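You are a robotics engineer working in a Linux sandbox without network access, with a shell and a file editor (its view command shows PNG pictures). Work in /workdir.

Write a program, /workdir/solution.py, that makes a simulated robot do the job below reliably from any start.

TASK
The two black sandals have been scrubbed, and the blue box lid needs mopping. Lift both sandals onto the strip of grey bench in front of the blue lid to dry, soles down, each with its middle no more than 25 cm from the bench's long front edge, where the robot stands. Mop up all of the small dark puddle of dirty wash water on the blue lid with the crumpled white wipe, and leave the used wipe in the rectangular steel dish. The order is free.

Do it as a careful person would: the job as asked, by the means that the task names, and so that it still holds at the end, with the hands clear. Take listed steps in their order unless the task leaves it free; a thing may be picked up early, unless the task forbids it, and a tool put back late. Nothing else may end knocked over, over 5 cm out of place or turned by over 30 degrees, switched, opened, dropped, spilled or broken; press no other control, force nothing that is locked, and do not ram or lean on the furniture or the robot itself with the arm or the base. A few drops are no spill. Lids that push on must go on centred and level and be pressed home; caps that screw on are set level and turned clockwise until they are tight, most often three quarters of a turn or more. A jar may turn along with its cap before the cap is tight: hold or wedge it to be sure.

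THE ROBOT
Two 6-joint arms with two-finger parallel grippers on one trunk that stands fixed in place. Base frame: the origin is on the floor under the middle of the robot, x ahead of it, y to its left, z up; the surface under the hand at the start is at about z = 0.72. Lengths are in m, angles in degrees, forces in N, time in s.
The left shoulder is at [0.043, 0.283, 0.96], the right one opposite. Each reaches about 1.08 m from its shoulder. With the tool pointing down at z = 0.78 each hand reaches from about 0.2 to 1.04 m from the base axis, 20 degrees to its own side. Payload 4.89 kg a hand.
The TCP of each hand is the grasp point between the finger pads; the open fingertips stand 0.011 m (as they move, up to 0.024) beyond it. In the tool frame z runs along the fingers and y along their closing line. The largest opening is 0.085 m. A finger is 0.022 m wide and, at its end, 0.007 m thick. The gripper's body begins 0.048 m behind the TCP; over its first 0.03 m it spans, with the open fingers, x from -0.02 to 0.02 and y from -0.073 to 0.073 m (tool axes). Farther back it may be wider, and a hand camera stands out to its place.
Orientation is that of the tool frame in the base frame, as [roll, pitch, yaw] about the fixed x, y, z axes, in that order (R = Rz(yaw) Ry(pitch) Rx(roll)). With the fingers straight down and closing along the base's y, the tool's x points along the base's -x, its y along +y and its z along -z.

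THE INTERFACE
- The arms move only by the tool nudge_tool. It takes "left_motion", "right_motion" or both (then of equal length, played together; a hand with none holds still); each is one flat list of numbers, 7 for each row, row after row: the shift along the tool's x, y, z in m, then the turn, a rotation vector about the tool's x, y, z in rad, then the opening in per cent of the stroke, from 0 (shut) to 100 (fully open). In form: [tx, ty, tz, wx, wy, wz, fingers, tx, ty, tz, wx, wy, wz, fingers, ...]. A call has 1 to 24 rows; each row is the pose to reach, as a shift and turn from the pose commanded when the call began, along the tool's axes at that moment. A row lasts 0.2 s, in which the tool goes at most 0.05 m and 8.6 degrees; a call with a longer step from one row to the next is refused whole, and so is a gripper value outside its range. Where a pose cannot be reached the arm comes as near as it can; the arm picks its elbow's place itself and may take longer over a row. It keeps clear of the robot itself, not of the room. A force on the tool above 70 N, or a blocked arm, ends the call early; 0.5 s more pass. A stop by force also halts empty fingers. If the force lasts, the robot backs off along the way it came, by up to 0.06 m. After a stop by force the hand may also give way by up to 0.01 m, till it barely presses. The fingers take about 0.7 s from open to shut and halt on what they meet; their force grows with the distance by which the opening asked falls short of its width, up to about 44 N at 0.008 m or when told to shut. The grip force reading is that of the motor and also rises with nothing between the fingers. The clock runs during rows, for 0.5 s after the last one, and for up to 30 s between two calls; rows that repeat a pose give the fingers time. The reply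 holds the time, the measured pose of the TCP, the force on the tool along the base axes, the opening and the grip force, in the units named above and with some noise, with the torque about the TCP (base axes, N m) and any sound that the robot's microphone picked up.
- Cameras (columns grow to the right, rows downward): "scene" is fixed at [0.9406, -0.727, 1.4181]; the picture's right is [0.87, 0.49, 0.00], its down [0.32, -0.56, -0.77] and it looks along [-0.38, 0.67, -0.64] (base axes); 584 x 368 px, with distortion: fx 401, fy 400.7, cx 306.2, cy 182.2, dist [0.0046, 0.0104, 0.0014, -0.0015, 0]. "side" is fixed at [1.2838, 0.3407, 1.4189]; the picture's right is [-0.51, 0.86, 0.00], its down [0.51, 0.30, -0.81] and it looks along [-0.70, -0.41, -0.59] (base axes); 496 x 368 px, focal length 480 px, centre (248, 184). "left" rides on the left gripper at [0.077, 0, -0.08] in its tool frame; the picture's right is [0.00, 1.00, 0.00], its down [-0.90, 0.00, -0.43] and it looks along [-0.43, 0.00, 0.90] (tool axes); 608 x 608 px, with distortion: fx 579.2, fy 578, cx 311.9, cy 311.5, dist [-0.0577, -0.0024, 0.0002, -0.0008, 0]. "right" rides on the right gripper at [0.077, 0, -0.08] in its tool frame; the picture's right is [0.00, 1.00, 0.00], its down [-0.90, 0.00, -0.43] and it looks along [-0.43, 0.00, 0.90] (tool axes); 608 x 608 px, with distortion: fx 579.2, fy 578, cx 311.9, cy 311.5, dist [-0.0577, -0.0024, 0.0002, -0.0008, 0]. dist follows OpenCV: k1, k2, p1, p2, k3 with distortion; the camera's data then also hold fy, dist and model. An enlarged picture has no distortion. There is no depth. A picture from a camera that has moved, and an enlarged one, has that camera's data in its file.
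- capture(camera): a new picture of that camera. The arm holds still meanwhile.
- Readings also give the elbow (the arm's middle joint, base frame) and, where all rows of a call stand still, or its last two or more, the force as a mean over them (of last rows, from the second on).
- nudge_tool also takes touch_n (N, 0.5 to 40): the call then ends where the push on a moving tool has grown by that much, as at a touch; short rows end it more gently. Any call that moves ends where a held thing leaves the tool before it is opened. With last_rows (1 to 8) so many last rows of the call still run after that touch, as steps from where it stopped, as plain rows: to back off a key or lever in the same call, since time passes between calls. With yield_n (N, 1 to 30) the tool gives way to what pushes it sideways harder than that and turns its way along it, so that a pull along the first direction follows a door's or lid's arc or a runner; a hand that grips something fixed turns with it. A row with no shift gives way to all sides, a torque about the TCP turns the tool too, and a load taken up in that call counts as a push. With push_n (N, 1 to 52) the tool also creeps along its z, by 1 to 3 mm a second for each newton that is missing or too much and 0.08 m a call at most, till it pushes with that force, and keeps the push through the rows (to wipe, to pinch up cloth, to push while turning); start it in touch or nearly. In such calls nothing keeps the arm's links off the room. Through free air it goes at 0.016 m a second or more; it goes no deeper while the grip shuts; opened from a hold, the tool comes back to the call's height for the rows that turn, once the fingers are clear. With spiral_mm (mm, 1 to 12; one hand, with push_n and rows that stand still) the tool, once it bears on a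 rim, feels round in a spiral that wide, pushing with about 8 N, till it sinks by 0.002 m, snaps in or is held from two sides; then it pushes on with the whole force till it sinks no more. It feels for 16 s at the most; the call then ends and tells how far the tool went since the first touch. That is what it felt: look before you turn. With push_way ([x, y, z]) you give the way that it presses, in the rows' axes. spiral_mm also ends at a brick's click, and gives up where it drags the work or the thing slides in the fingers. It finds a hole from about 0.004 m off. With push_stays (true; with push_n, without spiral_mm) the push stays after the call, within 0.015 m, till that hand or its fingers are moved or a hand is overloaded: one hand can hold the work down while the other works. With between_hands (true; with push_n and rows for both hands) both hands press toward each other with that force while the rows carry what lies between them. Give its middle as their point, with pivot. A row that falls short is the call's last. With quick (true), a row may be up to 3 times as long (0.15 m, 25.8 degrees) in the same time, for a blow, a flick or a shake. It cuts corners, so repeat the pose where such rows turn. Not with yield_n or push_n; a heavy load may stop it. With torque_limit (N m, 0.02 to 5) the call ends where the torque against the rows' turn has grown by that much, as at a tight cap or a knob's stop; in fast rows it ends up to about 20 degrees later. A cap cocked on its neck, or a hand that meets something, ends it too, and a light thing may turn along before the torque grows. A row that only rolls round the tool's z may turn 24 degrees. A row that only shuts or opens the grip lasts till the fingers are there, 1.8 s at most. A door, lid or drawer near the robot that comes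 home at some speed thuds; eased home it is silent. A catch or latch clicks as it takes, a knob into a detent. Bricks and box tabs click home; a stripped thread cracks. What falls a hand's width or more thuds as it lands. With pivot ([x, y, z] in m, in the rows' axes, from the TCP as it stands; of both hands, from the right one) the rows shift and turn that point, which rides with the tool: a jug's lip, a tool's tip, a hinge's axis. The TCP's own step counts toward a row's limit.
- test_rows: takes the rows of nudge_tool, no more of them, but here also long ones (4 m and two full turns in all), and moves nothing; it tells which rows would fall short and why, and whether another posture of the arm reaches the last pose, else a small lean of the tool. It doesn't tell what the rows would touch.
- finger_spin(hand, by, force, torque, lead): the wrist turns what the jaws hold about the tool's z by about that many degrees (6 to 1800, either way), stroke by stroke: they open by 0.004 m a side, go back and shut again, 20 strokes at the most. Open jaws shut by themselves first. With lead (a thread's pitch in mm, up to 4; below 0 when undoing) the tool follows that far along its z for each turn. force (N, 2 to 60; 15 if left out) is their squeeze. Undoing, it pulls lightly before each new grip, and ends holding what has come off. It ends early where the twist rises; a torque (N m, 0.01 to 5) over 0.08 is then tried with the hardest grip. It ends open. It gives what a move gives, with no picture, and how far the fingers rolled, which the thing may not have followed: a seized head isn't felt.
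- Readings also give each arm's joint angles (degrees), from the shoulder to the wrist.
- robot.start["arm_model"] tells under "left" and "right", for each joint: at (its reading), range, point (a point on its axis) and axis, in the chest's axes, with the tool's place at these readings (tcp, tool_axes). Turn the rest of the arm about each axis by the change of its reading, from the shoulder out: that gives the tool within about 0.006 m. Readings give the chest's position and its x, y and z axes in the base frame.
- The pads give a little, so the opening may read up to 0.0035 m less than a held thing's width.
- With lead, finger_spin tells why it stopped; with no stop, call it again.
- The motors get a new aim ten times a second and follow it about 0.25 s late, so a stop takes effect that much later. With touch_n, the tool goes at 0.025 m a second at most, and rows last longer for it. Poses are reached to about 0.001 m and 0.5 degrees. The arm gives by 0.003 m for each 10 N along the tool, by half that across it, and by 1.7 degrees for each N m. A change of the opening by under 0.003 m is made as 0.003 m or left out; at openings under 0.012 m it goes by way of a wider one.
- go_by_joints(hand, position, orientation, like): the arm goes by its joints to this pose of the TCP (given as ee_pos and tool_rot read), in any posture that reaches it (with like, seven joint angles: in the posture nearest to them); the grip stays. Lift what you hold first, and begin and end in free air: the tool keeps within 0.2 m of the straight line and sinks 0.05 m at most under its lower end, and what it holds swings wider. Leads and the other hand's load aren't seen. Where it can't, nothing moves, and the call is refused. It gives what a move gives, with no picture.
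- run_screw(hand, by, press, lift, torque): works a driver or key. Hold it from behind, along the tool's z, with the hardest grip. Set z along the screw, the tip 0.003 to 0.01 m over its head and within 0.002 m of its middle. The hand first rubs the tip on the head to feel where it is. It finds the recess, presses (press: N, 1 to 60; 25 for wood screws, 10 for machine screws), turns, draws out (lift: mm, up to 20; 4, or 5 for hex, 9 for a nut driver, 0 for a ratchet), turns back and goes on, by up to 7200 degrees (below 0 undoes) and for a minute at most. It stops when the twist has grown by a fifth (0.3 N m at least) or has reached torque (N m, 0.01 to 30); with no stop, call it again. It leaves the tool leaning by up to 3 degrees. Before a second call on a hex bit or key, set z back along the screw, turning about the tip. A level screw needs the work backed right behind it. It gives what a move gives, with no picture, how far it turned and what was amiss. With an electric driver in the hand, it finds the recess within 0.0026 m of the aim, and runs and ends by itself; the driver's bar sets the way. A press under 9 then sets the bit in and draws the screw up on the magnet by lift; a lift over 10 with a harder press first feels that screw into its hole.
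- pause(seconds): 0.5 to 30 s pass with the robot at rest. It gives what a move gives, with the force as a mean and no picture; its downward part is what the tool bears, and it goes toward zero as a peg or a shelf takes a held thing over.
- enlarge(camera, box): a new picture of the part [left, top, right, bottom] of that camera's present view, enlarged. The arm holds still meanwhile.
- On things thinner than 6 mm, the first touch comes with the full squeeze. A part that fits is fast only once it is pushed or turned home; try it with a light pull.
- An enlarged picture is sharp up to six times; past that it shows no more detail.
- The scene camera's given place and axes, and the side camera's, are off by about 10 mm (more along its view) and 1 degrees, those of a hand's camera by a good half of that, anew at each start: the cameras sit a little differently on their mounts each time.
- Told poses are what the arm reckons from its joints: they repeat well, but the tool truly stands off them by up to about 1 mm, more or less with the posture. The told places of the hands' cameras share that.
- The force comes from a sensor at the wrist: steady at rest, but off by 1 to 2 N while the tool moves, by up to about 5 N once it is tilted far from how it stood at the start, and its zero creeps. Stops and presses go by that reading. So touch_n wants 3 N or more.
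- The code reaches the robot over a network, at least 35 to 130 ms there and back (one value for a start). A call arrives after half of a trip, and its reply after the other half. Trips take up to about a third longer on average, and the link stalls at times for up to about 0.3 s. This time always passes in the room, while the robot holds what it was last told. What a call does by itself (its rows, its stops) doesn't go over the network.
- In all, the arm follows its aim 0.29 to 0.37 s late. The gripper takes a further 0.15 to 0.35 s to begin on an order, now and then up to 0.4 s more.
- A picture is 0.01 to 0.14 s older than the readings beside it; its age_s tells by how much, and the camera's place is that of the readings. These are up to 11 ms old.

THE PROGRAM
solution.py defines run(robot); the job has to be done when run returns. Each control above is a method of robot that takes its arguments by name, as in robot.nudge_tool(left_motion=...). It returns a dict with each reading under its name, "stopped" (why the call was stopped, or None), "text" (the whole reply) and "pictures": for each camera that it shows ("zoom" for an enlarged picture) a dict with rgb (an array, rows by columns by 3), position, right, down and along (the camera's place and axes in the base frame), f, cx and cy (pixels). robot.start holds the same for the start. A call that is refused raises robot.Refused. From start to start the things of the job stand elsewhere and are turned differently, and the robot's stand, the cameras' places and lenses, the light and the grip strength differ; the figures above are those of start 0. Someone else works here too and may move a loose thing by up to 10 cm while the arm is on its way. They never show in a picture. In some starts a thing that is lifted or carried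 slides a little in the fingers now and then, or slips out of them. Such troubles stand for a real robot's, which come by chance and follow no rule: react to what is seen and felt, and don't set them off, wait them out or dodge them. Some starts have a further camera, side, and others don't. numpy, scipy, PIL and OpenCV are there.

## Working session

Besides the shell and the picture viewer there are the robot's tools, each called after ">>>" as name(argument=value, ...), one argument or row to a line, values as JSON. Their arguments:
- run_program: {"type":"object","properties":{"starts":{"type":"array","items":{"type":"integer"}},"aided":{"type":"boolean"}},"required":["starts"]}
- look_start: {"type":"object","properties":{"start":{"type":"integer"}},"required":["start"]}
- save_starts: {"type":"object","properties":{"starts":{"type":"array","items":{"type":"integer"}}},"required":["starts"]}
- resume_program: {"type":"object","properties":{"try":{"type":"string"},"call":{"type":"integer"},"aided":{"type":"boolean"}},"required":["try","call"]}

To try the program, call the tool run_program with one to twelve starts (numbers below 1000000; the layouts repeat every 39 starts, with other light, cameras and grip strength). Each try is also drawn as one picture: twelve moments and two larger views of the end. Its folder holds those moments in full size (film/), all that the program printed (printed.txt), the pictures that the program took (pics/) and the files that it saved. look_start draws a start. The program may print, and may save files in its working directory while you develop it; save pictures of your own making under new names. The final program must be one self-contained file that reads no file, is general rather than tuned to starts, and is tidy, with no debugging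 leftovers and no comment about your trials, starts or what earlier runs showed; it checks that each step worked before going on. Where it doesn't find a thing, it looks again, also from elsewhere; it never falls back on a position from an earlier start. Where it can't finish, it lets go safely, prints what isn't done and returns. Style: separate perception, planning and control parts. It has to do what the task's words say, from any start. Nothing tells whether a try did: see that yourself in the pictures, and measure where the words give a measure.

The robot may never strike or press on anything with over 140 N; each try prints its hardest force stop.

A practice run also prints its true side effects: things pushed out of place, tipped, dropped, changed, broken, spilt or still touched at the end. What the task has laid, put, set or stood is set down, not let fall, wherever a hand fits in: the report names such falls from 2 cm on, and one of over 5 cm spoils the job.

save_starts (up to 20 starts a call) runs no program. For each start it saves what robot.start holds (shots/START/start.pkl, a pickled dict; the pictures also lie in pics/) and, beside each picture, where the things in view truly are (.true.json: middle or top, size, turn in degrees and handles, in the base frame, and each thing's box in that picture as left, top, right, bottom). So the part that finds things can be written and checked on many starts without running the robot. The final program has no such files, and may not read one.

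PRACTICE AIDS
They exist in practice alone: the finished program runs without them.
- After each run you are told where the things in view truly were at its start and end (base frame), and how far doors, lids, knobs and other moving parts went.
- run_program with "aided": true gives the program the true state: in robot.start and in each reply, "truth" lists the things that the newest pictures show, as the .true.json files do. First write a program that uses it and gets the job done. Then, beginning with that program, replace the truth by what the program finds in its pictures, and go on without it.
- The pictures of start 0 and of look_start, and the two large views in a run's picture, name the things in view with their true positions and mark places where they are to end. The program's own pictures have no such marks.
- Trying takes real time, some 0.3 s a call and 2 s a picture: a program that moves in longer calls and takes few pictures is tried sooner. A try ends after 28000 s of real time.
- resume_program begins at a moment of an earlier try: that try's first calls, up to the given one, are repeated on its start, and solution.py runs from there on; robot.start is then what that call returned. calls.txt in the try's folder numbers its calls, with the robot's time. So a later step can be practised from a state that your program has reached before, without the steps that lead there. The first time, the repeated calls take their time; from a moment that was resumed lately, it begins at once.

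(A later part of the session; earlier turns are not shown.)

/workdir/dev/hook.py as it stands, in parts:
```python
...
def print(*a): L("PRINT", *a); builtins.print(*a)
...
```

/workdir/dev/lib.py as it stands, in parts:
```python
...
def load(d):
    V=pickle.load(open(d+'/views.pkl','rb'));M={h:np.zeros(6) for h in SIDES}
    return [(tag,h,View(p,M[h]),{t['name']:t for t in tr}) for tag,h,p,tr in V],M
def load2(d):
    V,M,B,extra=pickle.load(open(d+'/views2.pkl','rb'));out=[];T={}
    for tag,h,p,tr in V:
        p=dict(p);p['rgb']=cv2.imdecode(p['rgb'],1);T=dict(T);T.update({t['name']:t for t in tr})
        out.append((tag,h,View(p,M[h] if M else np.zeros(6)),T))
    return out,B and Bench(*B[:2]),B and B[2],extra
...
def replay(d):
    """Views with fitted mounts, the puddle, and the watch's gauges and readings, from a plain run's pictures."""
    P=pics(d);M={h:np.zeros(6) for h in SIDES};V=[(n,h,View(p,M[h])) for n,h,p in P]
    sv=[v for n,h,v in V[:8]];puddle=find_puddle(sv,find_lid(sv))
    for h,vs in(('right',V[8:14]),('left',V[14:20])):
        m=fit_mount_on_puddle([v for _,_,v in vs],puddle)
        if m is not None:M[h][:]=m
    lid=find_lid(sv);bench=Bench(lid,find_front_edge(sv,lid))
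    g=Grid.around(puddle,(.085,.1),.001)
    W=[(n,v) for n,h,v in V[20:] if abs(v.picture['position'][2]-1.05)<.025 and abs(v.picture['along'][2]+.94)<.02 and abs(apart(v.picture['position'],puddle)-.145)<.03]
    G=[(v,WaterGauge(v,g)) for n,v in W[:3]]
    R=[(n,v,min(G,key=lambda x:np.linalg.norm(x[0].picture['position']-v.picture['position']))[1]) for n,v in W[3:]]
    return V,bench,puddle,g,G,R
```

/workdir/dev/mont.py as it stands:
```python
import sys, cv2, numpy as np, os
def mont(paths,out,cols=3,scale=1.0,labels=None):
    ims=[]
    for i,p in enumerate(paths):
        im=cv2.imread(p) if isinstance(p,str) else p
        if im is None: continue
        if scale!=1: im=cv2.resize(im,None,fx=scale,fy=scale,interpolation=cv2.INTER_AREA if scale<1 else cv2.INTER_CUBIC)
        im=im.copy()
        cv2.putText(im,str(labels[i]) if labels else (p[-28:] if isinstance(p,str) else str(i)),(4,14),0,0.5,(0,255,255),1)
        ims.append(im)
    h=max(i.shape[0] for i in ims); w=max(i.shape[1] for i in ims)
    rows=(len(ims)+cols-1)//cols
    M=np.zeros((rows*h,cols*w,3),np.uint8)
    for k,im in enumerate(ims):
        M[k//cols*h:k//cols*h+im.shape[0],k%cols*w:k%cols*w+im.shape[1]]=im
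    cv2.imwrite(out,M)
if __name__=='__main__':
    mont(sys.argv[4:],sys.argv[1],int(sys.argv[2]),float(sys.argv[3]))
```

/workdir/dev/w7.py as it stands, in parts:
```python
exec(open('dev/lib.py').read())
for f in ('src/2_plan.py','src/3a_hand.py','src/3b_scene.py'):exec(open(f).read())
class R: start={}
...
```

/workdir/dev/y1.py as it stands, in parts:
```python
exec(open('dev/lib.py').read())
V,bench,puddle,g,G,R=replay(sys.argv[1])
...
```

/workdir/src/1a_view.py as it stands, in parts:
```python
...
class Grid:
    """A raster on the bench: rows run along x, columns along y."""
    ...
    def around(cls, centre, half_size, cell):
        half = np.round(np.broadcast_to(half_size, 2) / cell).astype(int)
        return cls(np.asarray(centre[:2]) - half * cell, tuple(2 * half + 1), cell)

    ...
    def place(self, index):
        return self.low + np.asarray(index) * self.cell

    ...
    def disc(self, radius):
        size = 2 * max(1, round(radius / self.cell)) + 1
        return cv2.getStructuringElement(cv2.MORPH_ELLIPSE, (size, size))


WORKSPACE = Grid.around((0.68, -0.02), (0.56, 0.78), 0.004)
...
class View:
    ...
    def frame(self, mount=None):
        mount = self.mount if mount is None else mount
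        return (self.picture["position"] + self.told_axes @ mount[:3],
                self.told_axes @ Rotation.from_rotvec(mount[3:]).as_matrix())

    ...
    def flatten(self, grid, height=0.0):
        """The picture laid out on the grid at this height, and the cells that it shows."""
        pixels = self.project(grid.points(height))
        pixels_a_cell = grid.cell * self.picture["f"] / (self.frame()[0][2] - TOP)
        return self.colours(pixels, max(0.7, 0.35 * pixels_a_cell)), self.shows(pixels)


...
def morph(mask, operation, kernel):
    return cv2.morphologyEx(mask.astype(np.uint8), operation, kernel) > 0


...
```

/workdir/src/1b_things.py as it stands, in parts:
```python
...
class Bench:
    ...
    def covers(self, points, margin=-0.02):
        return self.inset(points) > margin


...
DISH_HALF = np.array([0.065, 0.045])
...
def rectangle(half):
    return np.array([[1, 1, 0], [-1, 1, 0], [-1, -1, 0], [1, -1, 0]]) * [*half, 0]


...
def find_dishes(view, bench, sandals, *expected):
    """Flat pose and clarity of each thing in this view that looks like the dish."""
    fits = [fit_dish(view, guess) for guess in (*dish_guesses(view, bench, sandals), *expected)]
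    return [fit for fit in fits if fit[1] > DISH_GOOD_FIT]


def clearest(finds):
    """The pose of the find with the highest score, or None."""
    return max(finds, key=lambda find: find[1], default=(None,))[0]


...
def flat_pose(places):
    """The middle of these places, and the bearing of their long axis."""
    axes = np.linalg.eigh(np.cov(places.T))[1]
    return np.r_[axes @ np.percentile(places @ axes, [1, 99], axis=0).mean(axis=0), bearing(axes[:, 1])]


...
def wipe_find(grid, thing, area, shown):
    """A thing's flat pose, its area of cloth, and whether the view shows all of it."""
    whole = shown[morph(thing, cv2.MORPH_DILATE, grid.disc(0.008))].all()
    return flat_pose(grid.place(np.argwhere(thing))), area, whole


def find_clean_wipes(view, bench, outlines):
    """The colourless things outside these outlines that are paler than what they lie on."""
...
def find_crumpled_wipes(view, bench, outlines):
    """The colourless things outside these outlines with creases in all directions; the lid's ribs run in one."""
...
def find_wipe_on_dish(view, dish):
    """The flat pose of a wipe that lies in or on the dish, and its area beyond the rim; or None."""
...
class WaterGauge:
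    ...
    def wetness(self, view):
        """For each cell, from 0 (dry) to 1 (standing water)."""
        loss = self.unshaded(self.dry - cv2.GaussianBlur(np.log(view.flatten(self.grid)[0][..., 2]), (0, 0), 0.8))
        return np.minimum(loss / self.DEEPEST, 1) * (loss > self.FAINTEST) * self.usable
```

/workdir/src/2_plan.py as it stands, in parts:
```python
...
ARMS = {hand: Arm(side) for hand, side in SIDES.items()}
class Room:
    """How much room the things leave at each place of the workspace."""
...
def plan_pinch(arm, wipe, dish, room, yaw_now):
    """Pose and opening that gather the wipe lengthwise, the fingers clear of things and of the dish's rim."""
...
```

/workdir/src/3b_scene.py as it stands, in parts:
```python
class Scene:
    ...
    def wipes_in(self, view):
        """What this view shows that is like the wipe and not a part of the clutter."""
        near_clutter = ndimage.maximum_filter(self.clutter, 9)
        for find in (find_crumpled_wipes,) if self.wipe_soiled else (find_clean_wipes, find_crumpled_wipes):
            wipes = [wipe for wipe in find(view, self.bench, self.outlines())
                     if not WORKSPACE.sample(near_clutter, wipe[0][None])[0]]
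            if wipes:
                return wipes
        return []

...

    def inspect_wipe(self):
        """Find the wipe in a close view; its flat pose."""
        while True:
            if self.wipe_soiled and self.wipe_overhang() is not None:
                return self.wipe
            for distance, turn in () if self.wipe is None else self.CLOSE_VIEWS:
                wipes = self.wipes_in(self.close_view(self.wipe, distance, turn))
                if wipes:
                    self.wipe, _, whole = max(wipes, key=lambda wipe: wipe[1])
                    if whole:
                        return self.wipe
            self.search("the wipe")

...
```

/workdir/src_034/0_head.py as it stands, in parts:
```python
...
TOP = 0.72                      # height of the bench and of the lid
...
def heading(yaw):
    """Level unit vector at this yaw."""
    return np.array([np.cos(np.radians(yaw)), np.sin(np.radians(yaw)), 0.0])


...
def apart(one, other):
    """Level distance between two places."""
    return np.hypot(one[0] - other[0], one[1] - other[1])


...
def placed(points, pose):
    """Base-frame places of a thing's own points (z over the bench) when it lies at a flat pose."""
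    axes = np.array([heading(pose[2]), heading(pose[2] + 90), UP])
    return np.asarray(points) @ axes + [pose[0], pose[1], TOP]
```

```bash
cd /workdir; python3 - <<'E'
import re
s=open('dev/lib.py').read()
s=s.replace("abs(v.picture['position'][2]-1.05)<.025 and abs(v.picture['along'][2]+.94)<.02 and abs(apart(v.picture['position'],puddle)-.145)<.03","abs(v.picture['position'][2]-1.032)<.008 and abs(v.picture['along'][2]+.862)<.015")
open('dev/lib.py','w').write(s)
E
cat > dev/y2.py <<'E'
# verification montage for plain runs: first and last watch view of the lid, and last view of the dish
exec(open('dev/lib.py').read())
ims=[];lab=[]
for d in sys.argv[2:]:
    V,bench,puddle,g,G,R=replay(d);s=d.split('start')[-1]
    print(s,len(R),*['%.0f'%ga.wetness(v).sum() for n,v,ga in R])
    g2=Grid.around(puddle,(.11,.11),.001)
    f=lambda v,g=g2,h=0:v.flatten(g,h)[0][...,::-1].clip(0,255).astype(np.uint8)
    best=None
    for n,h,v in V[::-1][:6]:
        if n<R[-1][0]:break
        ds=find_dishes(v,bench,[])
        if ds and abs(v.picture['position'][2]-1.14)>.015:best=(v,clearest(ds));break
    if best is None:
        n,h,v=V[-3];o,a=v.frame();best=(v,(o+(TOP-o[2])/a[2,2]*a[:,2]))
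    ims+=[f(G[0][0]),f(R[-1][1]),f(best[0],Grid.around(best[1],.11,.001),.018)];lab+=[s,s+' end',s+' dish']
mont(ims,sys.argv[1],6,1.0,lab)
E
python3 dev/y2.py view/ver37.png runs/037_start*
```

```text
26 13 1824 1494 1117 734 644 571 473 269 60 23 4 0 0
27 15 1838 1432 1189 1083 888 809 699 560 208 122 42 17 5 1 0
28 11 1839 1358 1006 925 509 264 131 13 5 3 1
29 41 1831 2109 2311 2124 2013 1960 1836 1694 1730 1694 1662 1565 1558 1505 1499 1467 1419 1405 1322 1274 1114 1107 1027 1012 979 974 870 799 789 793 728 633 652 639 624 578 619 566 506 426 359
30 13 1820 1317 944 736 476 209 106 68 17 8 6 1 1
31 10 1828 1282 1055 877 544 265 200 48 3 2
32 14 1823 1478 1199 1053 867 736 626 439 204 97 32 5 1 1
33 14 1822 1461 1146 867 609 334 154 72 38 8 4 4 3 2
34 11 1816 1387 925 628 422 253 61 29 8 1 1
35 13 1820 1461 1095 1058 941 860 538 367 301 187 15 0 0
36 15 1837 1467 1133 927 799 583 322 216 97 29 13 3 3 1 0
37 11 1816 1298 994 759 531 261 137 18 4 1 1
```

View /workdir/view/ver37.png

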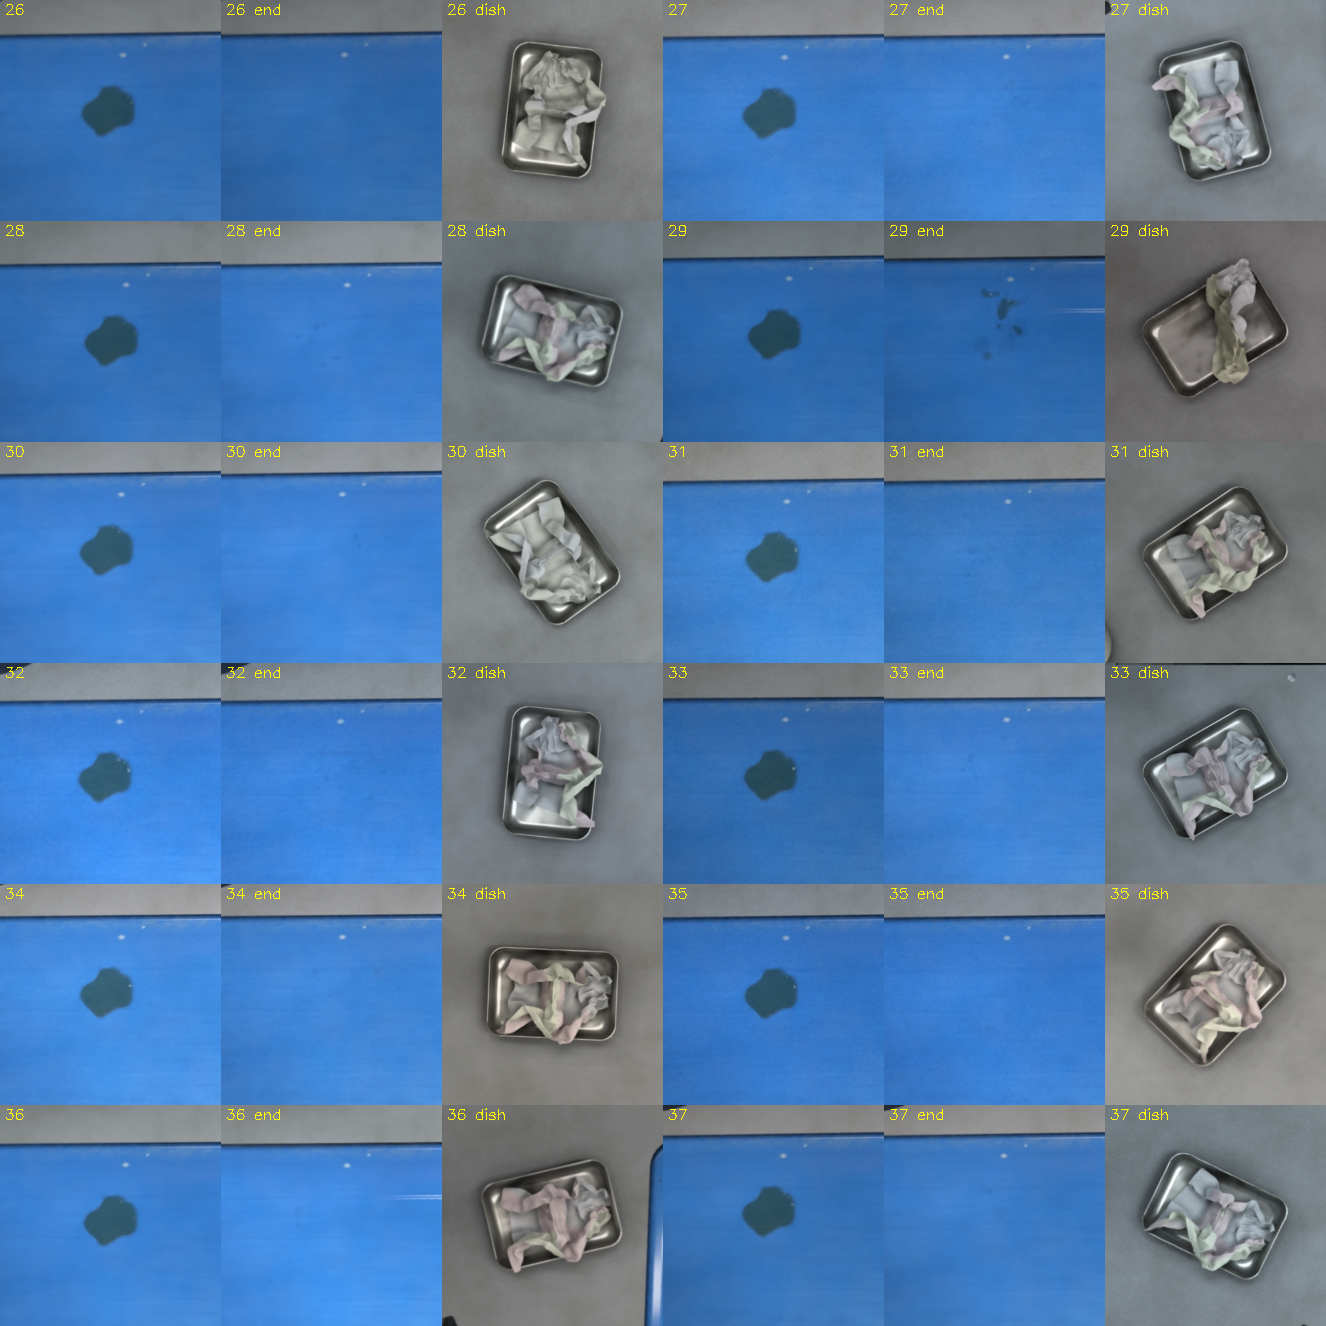

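```bash
cd /workdir; d=runs/037_start29/pics; python3 dev/mont.py view/a.png 3 0.75 $d/018_right.png $d/021_right.png $d/148_right.png $d/150_right.png $d/153_right.png $d/169_left.png; sed -n 110,150p runs/037_start29/calls.txt; ls shots | tr '\n' ' '
```

```text
110 250.9 s nudge_tool
111 252.2 s nudge_tool
112 254.1 s nudge_tool
113 255.9 s nudge_tool
114 257.8 s nudge_tool
115 262.0 s nudge_tool
116 265.1 s nudge_tool
117 265.1 s capture
118 269.7 s nudge_tool
119 273.8 s nudge_tool
120 273.9 s capture
121 276.1 s nudge_tool
122 276.2 s capture
123 279.7 s nudge_tool
124 279.8 s capture
125 281.0 s nudge_tool
126 283.8 s nudge_tool
127 291.8 s nudge_tool
128 293.9 s nudge_tool
129 298.6 s nudge_tool
130 299.5 s nudge_tool
131 302.8 s nudge_tool
132 302.9 s capture
133 305.2 s nudge_tool
134 305.3 s capture
135 306.8 s nudge_tool
136 306.8 s capture
137 308.1 s nudge_tool
138 309.7 s nudge_tool
139 309.7 s capture
140 314.4 s nudge_tool
141 315.5 s nudge_tool
142 317.5 s nudge_tool
143 317.5 s capture
144 322.2 s nudge_tool
145 323.5 s nudge_tool
146 325.5 s nudge_tool
147 325.6 s capture
148 330.3 s nudge_tool
149 331.3 s nudge_tool
150 334.1 s nudge_tool
0 1 10 11 12 13 14 15 16 17 18 19 2 20 21 22 23 24 25 3 4 5 6 7 8 9 
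```

View /workdir/view/a.png

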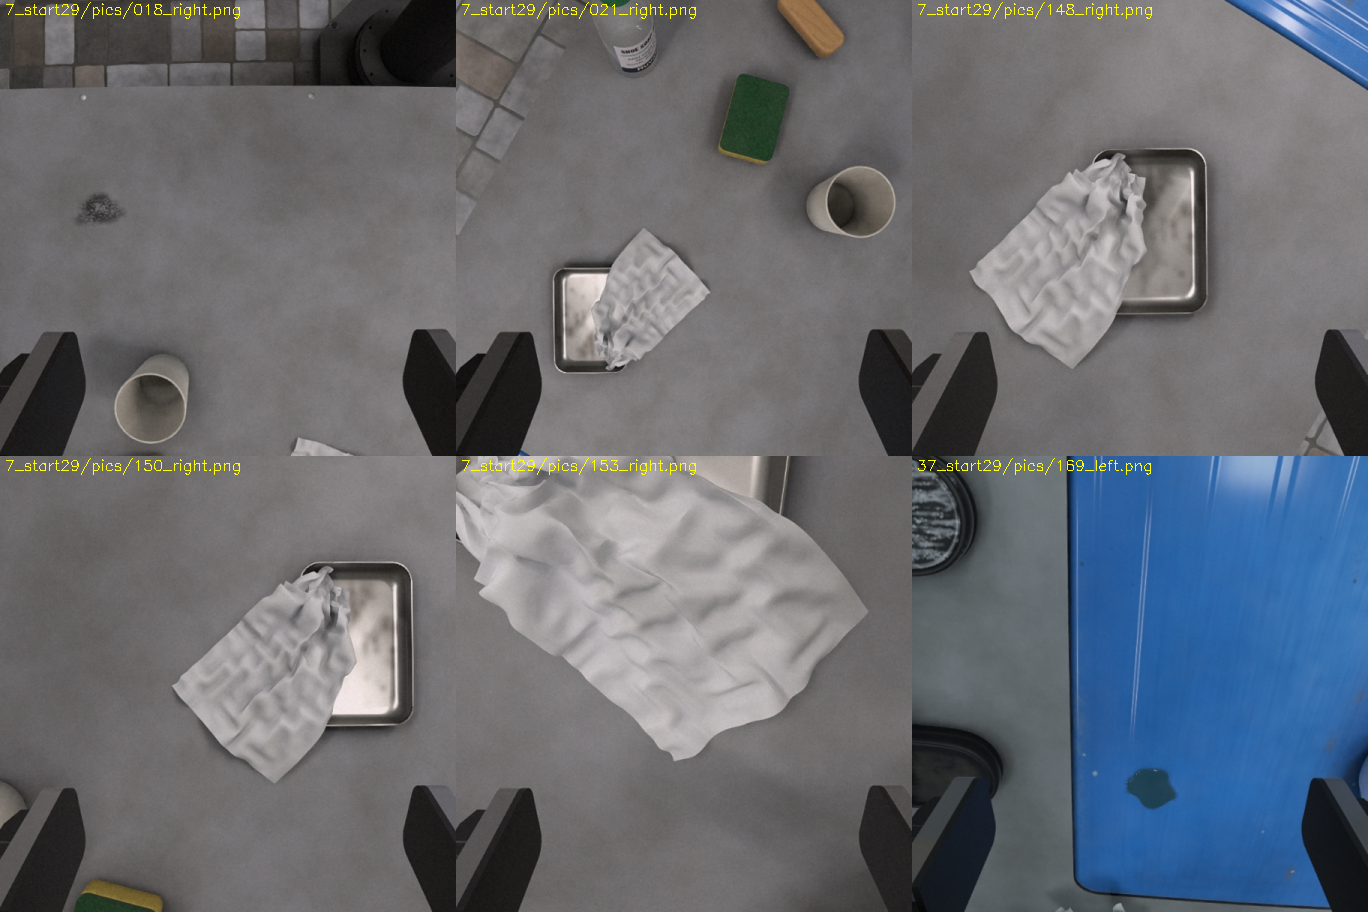

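```bash
cd /workdir; cat > dev/y3.py <<'E'
exec(open('dev/lib.py').read())
for s in range(26):
    T={}
    for f in glob.glob(f'shots/{s}/**/*.true.json',recursive=True):
        j=json.load(open(f))
        for t in (j if isinstance(j,list) else j.get('things',j.get('truth',[]))):T[t['name']]=t
    w,d=T.get('white wipe'),T.get('steel dish for used swabs')
    if w and d:print(s,np.round(w['centre'],3),w.get('yaw'),w.get('size'),np.round(d['centre'],3),d.get('yaw'),'apart %.3f'%apart(w['centre'],d['centre']))
E
python3 dev/y3.py
cat > dev/y4.py <<'E'
exec(open('dev/lib.py').read())
exec(open('src/2_plan.py').read())
V,bench,puddle,g,G,R=replay('runs/037_start29')
D={n:v for n,h,v in V}
dish=clearest(find_dishes(D[148],bench,[]));print('dish',dish)
o=[placed(rectangle(DISH_HALF),dish)]
for n in(148,150,153):
    print(n,'masked',find_clean_wipes(D[n],bench,o),'\n   crumpled',find_crumpled_wipes(D[n],bench,o),'\n   on dish',find_wipe_on_dish(D[n],dish))
w=find_clean_wipes(D[150],bench,o)[0][0]
print(plan_pinch(ARMS['right'],w,dish,Room(np.zeros(WORKSPACE.shape,bool),[placed(rectangle((.01,.01)),(.3,.5,0))]),-120))
E
python3 dev/y4.py
```

```text
0 [ 0.759 -0.385  0.731] None None [ 0.364 -0.24   0.729] 131.0 apart 0.421
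1 [ 0.759 -0.335  0.731] None None [ 0.445 -0.39   0.729] 103.0 apart 0.319
2 [ 0.809 -0.285  0.731] None None [ 0.559 -0.404  0.729] -22.0 apart 0.277
3 [ 0.809 -0.285  0.731] None None [ 0.515 -0.15   0.729] -150.0 apart 0.324
4 [ 0.759 -0.335  0.731] None None [ 0.578 -0.354  0.729] 153.0 apart 0.182
5 [ 0.759 -0.285  0.731] None None [ 0.383 -0.106  0.729] -6.0 apart 0.416
6 [ 0.759 -0.335  0.731] None None [ 0.453 -0.202  0.729] -54.0 apart 0.334
7 [ 0.759 -0.335  0.731] None None [ 0.582 -0.284  0.729] 49.0 apart 0.184
8 [ 0.759 -0.335  0.731] None None [ 0.655 -0.254  0.729] 173.0 apart 0.132
9 [ 0.759 -0.385  0.731] None None [ 0.504 -0.277  0.729] 48.0 apart 0.277
10 [ 0.809 -0.285  0.731] None None [ 0.476 -0.358  0.729] 73.0 apart 0.341
11 [ 0.759 -0.335  0.731] None None [ 0.465 -0.467  0.729] 44.0 apart 0.322
12 [ 0.759 -0.385  0.731] None None [ 0.567 -0.507  0.729] 18.0 apart 0.227
13 [ 0.759 -0.385  0.731] None None [ 0.552 -0.455  0.729] 12.0 apart 0.219
14 [ 0.759 -0.335  0.731] None None [ 0.487 -0.284  0.729] 138.0 apart 0.277
15 [ 0.759 -0.335  0.731] None None [ 0.521 -0.441  0.729] 39.0 apart 0.261
16 [ 0.759 -0.285  0.731] None None [ 0.396 -0.208  0.729] -133.0 apart 0.371
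17 [ 0.759 -0.285  0.731] None None [ 0.507 -0.263  0.729] -48.0 apart 0.253
18 [ 0.759 -0.335  0.731] None None [ 0.498 -0.095  0.729] -156.0 apart 0.355
19 [ 0.759 -0.335  0.731] None None [ 0.462 -0.067  0.729] -14.0 apart 0.400
20 [ 0.759 -0.335  0.731] None None [ 0.624 -0.291  0.729] 18.0 apart 0.142
21 [ 0.759 -0.385  0.731] None None [ 0.423 -0.144  0.729] 152.0 apart 0.413
22 [ 0.809 -0.335  0.731] None None [ 0.515 -0.34   0.729] -58.0 apart 0.294
23 [ 0.809 -0.285  0.731] None None [ 0.408 -0.225  0.729] -16.0 apart 0.405
24 [ 0.759 -0.385  0.731] None None [ 0.548 -0.294  0.729] 141.0 apart 0.230
25 [ 0.759 -0.335  0.731] None None [ 0.444 -0.293  0.729] 150.0 apart 0.318
dish [  0.849   -0.2982 120.    ]
148 masked [(array([  0.7848,  -0.3797, 128.3326]), np.float64(0.007424), np.False_)] 
   crumpled [(array([  0.7985,  -0.3692, 127.4301]), np.float64(0.003671), np.False_)] 
   on dish (array([  0.8267,  -0.3414, 120.    ]), np.float64(0.0005059999999999999))
150 masked [(array([  0.7857,  -0.3777, 122.5365]), np.float64(0.008), np.True_)] 
   crumpled [(array([  0.7807,  -0.3784, 120.5643]), np.float64(0.005601999999999999), np.True_)] 
   on dish (array([  0.8433,  -0.3327, 120.    ]), np.float64(0.000522))
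153 masked [(array([  0.7805,  -0.3698, 118.4352]), np.float64(0.009104), np.True_)] 
   crumpled [] 
   on dish None
(Pose(position=array([ 0.7857, -0.3777,  0.788 ]), yaw=np.float64(-147.46347989233797), tilt=0.0), 100)
```

```bash
cd /workdir; cp -r src src_037; ls -d runs/*_start8 runs/*_start20 runs/*_start4 runs/*_start7; for d in runs/*_start8 runs/*_start20; do ls $d | tr '\n' ' '; echo; done; cat dev/faults.py; cat dev/faults_gen.py | head -20; cat dev/build.sh; df -h . | tail -1
```

```text
runs/006_start8
runs/007_start8
runs/018_start8
runs/022_start8
runs/024_start8
runs/026_start8
runs/028_start8
runs/030_start20
runs/032_start4
runs/032_start7
runs/033_start20
runs/033_start7
runs/033_start8
runs/034_start4
runs/035_start4
calls.txt film film.png log.txt pics printed.txt solution.py 
calls.txt film film.png log.txt pics printed.txt solution.py 
calls.txt film film.png log.txt pics printed.txt solution.py views.pkl 
calls.txt film film.png log.txt pics printed.txt solution.py 
calls.txt film film.png log.txt pics printed.txt solution.py 
calls.txt film film.png log.txt pics printed.txt solution.py 
calls.txt film film.png log.txt pics printed.txt solution.py views2.pkl 
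calls.txt film film.png log.txt pics printed.txt solution.py views2.pkl 
calls.txt film film.png log.txt pics printed.txt solution.py 
calls.txt film film.png log.txt pics printed.txt solution.py views2.pkl 

# ---- fault injection for testing recovery (development only) ----
import os
_F = {}
def _fault(robot):
    T = {t["name"]: t for t in robot.start["truth"]}
    c = T["black left sandal"]["centre"]; key = (round(c[0], 3), round(c[1], 3))
    return _FAULTS.get(key)
_FAULTS = __FAULTS__
_run2 = run
def run(robot):
    _F["kind"] = _fault(robot); builtins.print("FAULT", _F["kind"]); _run2(robot)
_dab3 = Mop.dab
def _dab4(s, place, aside):
    _F["n"] = _F.get("n", 0) + 1
    k = _F["kind"]
    if k == "lid" and _F["n"] == 3:
        s.hand.follow(aside.shifted(np.array([0, .04, -.02]))); s.hand.grip(60); s.hand.follow(aside.shifted(np.array([0, .04, .02]))); s.hand.grip(0)
    if k == "bench" and _F["n"] == 4:
        p = aside.shifted(np.array([.1, -.2, 0])); s.hand.follow(p, p.shifted(-.02 * UP)); s.hand.grip(60); s.hand.follow(p.shifted(.03 * UP)); s.hand.grip(0)
    _dab3(s, place, aside)
Mop.dab = _dab4
_sw = stow_wipe
def stow_wipe(scene, mop):
    k = _F["kind"]
    if isinstance(k, tuple): scene.dish = scene.dish + [*(k[0] * heading(scene.dish[2])[:2] + k[1] * heading(scene.dish[2] + 90)[:2]), 0]
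    return _sw(scene, mop)
_fp = fit_mount_on_puddle
def fit_mount_on_puddle(*a):
    m = _fp(*a)
    return None if _F["kind"] == "sandalcal" else m

# ---- fault injection for testing recovery (development only) ----
import os
_F = {}
def _fault(robot):
    T = {t["name"]: t for t in robot.start["truth"]}
    c = T["black left sandal"]["centre"]; key = (round(c[0], 3), round(c[1], 3))
    return _FAULTS.get(key)
_FAULTS = {(0.893, -0.045): 'lid', (0.89, -0.044): 'bench', (0.873, -0.029): (0, -0.1), (0.93, -0.248): 'sandalcal', (0.907, 0.009): 'sandalcal', (0.925, -0.042): 'sandalcal', (0.948, 0.029): 'sandalcal', (0.841, -0.081): 'sandalcal', (0.906, 0.017): 'bench', (0.906, -0.045): 'lid'}
_run2 = run
def run(robot):
    _F["kind"] = _fault(robot); builtins.print("FAULT", _F["kind"]); _run2(robot)
_dab3 = Mop.dab
def _dab4(s, place, aside):
    _F["n"] = _F.get("n", 0) + 1
    k = _F["kind"]
    if k == "lid" and _F["n"] == 3:
        s.hand.follow(aside.shifted(np.array([0, .04, -.02]))); s.hand.grip(60); s.hand.follow(aside.shifted(np.array([0, .04, .02]))); s.hand.grip(0)
    if k == "bench" and _F["n"] == 4:
        p = aside.shifted(np.array([.1, -.2, 0])); s.hand.follow(p, p.shifted(-.02 * UP)); s.hand.grip(60); s.hand.follow(p.shifted(.03 * UP)); s.hand.grip(0)
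#!/bin/sh
# usage: dev/build.sh [extra files appended after the sources]
cat src/*.py "$@" > solution.py && python3 -c "import ast;ast.parse(open('solution.py').read())" && wc -l solution.py
/dev/vda        252G  6.0G   76G   8% /
```

```bash
cd /workdir; python3 - <<'E'
s=open('src/1b_things.py').read()
s=s.replace('''    """A thing's flat pose, its area of cloth, and whether the view shows all of it."""
    whole = shown[morph(thing, cv2.MORPH_DILATE, grid.disc(0.008))].all()
    return flat_pose(grid.place(np.argwhere(thing))), area, whole
''','''    """A thing's flat pose, its area of cloth, whether the view shows all of it, and the places that it covers."""
    places = grid.place(np.argwhere(thing))
    return flat_pose(places), area, shown[morph(thing, cv2.MORPH_DILATE, grid.disc(0.008))].all(), places
''')
open('src/1b_things.py','w').write(s)
E
cat > dev/y5.py <<'E'
exec(open('dev/lib.py').read())
def share(places,dish):
    o=(places-dish[:2])@np.c_[heading(dish[2]),heading(dish[2]+90)][:2]
    return ((abs(o)-DISH_HALF).max(axis=1)<0.02).mean()
for d in ['runs/033_start8','runs/030_start20','runs/028_start8','runs/032_start7','runs/035_start4']:
    V,B,cl,ex=load2(d)
    for tag,h,v,T in V:
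        if 'inspect_wipe' in tag and 'overhang' not in tag or tag.startswith('pinch'):
            t=T['steel dish for used swabs'];dish=np.r_[t['centre'][:2],t['yaw']]
            print(d,tag,[(w[0],round(w[1],4),w[2],round(share(w[3],dish),3)) for w in find_clean_wipes(v,B,[placed(rectangle(DISH_HALF),dish)])])
for d in sorted(glob.glob('runs/037_start*')):
    V,bench,puddle,g,G,R=replay(d)
    k=[i for i,(n,h,v) in enumerate(V) if v is G[0][0]][0]
    dish=clearest(find_dishes(V[k-3][2],bench,[]))
    if dish is None:print(d,'-');continue
    print(d,dish,[(w[0],round(w[1],4),w[2],round(share(w[3],dish),3)) for w in find_clean_wipes(V[k-2][2],bench,[placed(rectangle(DISH_HALF),dish)])])
E
python3 dev/y5.py 2>&1 | sed 's/np.float64//g;s/array//g'
```

```text
runs/033_start8 look/close_views/inspect_wipe [(([ 0.7558, -0.3468, 84.1058]), (0.0128), np.True_, (0.031))]
runs/033_start8 pinch/fetch/mop_puddle [(([ 0.7619, -0.3443, 79.2388]), (0.015), np.False_, (0.025))]
Traceback (most recent call last):
  File "/workdir/dev/y5.py", line 6, in <module>
    V,B,cl,ex=load2(d)
              ~~~~~^^^
  File "<string>", line 10, in load2
FileNotFoundError: [Errno 2] No such file or directory: 'runs/030_start20/views2.pkl'
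```

```bash
cd /workdir; sed -i "s/'runs\/030_start20'/'runs\/033_start20'/" dev/y5.py; sed -i "s/^    V,B,cl,ex=load2(d)/    if not os.path.exists(d+'\/views2.pkl'):continue\n    V,B,cl,ex=load2(d)/" dev/y5.py; python3 dev/y5.py 2>&1 | sed 's/np.float64//g;s/array//g'; ls runs/*/views2.pkl | tr '\n' ' '
```

```text
runs/033_start8 look/close_views/inspect_wipe [(([ 0.7558, -0.3468, 84.1058]), (0.0128), np.True_, (0.031))]
runs/033_start8 pinch/fetch/mop_puddle [(([ 0.7619, -0.3443, 79.2388]), (0.015), np.False_, (0.025))]
runs/033_start20 look/close_views/inspect_wipe [(([ 0.7545, -0.3468, 84.9146]), (0.0132), np.True_, (0.011))]
runs/033_start20 pinch/fetch/mop_puddle [(([ 0.763 , -0.3438, 78.241 ]), (0.0149), np.False_, (0.005))]
runs/035_start4 look/close_view/inspect_wipe [(([ 0.7538, -0.3471, 85.5671]), (0.0132), np.True_, (0.0))]
runs/035_start4 pinch/fetch/mop_puddle [(([ 0.7627, -0.3426, 77.9451]), (0.0148), np.False_, (0.0))]
runs/035_start4 look/close_view/inspect_wipe [(([ 0.7155, -0.0204, 70.1618]), (0.0094), np.False_, (0.0))]
runs/035_start4 pinch/fetch/mop_puddle [(([ 0.6761, -0.0598, 45.5563]), (0.0061), np.False_, (0.0))]
runs/037_start26 [  0.4704  -0.2633 174.    ] [(([ 0.7552, -0.345 , 84.8203]), (0.0136), np.True_, (0.0))]
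runs/037_start27 [ 0.4703 -0.1245 15.    ] [(([ 0.7542, -0.3487, 85.975 ]), (0.0128), np.True_, (0.0))]
runs/037_start28 [ 0.6932 -0.2837 76.5   ] [(([ 0.805 , -0.2969, 85.8114]), (0.0131), np.True_, (0.019))]
runs/037_start29 [  0.849   -0.2982 120.    ] [(([  0.7857,  -0.3777, 122.5365]), (0.008), np.True_, (0.12))]
runs/037_start30 [ 0.4    -0.0801 36.    ] [(([ 0.7565, -0.2951, 85.9571]), (0.0132), np.True_, (0.0))]
runs/037_start31 [  0.5135  -0.4787 123.    ] [(([ 0.7542, -0.3956, 85.9629]), (0.013), np.True_, (0.0))]
runs/037_start32 [  0.4669  -0.3765 174.    ] [(([ 0.7556, -0.396 , 84.9385]), (0.013), np.True_, (0.0))]
runs/037_start33 [  0.3531  -0.2199 120.    ] [(([ 0.7544, -0.3959, 85.6663]), (0.0128), np.True_, (0.0))]
runs/037_start34 [ 0.6845 -0.4104 87.    ] [(([ 0.8074, -0.3966, 84.1415]), (0.013), np.True_, (0.012))]
runs/037_start35 [  0.6255  -0.2954 136.5   ] [(([ 0.7565, -0.3967, 84.9258]), (0.0128), np.True_, (0.0))]
runs/037_start36 [  0.7371  -0.2488 103.5   ] [(([ 0.8058, -0.3967, 84.8214]), (0.0135), np.True_, (0.005))]
runs/037_start37 [ 0.6396 -0.3065 64.5   ] [(([ 0.8046, -0.2955, 86.2008]), (0.0134), np.True_, (0.0))]
runs/019_start0/views2.pkl runs/019_start17/views2.pkl runs/019_start2/views2.pkl runs/019_start25/views2.pkl runs/019_start3/views2.pkl runs/019_start9/views2.pkl runs/020_start3/views2.pkl runs/025_start3/views2.pkl runs/027_start2/views2.pkl runs/028_start0/views2.pkl runs/028_start12/views2.pkl runs/028_start16/views2.pkl runs/028_start17/views2.pkl runs/028_start21/views2.pkl runs/028_start22/views2.pkl runs/028_start25/views2.pkl runs/028_start3/views2.pkl runs/028_start8/views2.pkl runs/028_start9/views2.pkl runs/031_start22/views2.pkl runs/031_start3/views2.pkl runs/032_start1/views2.pkl runs/032_start13/views2.pkl runs/032_start14/views2.pkl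 runs/032_start22/views2.pkl runs/032_start24/views2.pkl runs/032_start3/views2.pkl runs/032_start4/views2.pkl runs/032_start7/views2.pkl runs/033_start0/views2.pkl runs/033_start1/views2.pkl runs/033_start11/views2.pkl runs/033_start13/views2.pkl runs/033_start18/views2.pkl runs/033_start19/views2.pkl runs/033_start2/views2.pkl runs/033_start20/views2.pkl runs/033_start24/views2.pkl runs/033_start5/views2.pkl runs/033_start7/views2.pkl runs/033_start8/views2.pkl runs/034_start10/views2.pkl runs/034_start14/views2.pkl runs/034_start15/views2.pkl runs/034_start17/views2.pkl runs/034_start18/views2.pkl runs/034_start21/views2.pkl runs/034_start23/views2.pkl runs/034_start25/views2.pkl runs/034_start3/views2.pkl runs/034_start4/views2.pkl runs/034_start6/views2.pkl runs/034_start9/views2.pkl runs/035_start12/views2.pkl runs/035_start15/views2.pkl runs/035_start16/views2.pkl runs/035_start17/views2.pkl runs/035_start22/views2.pkl runs/035_start4/views2.pkl runs/035_start41/views2.pkl runs/035_start44/views2.pkl runs/035_start52/views2.pkl runs/035_start56/views2.pkl runs/035_start58/views2.pkl runs/035_start6/views2.pkl runs/036_start17/views2.pkl 
```

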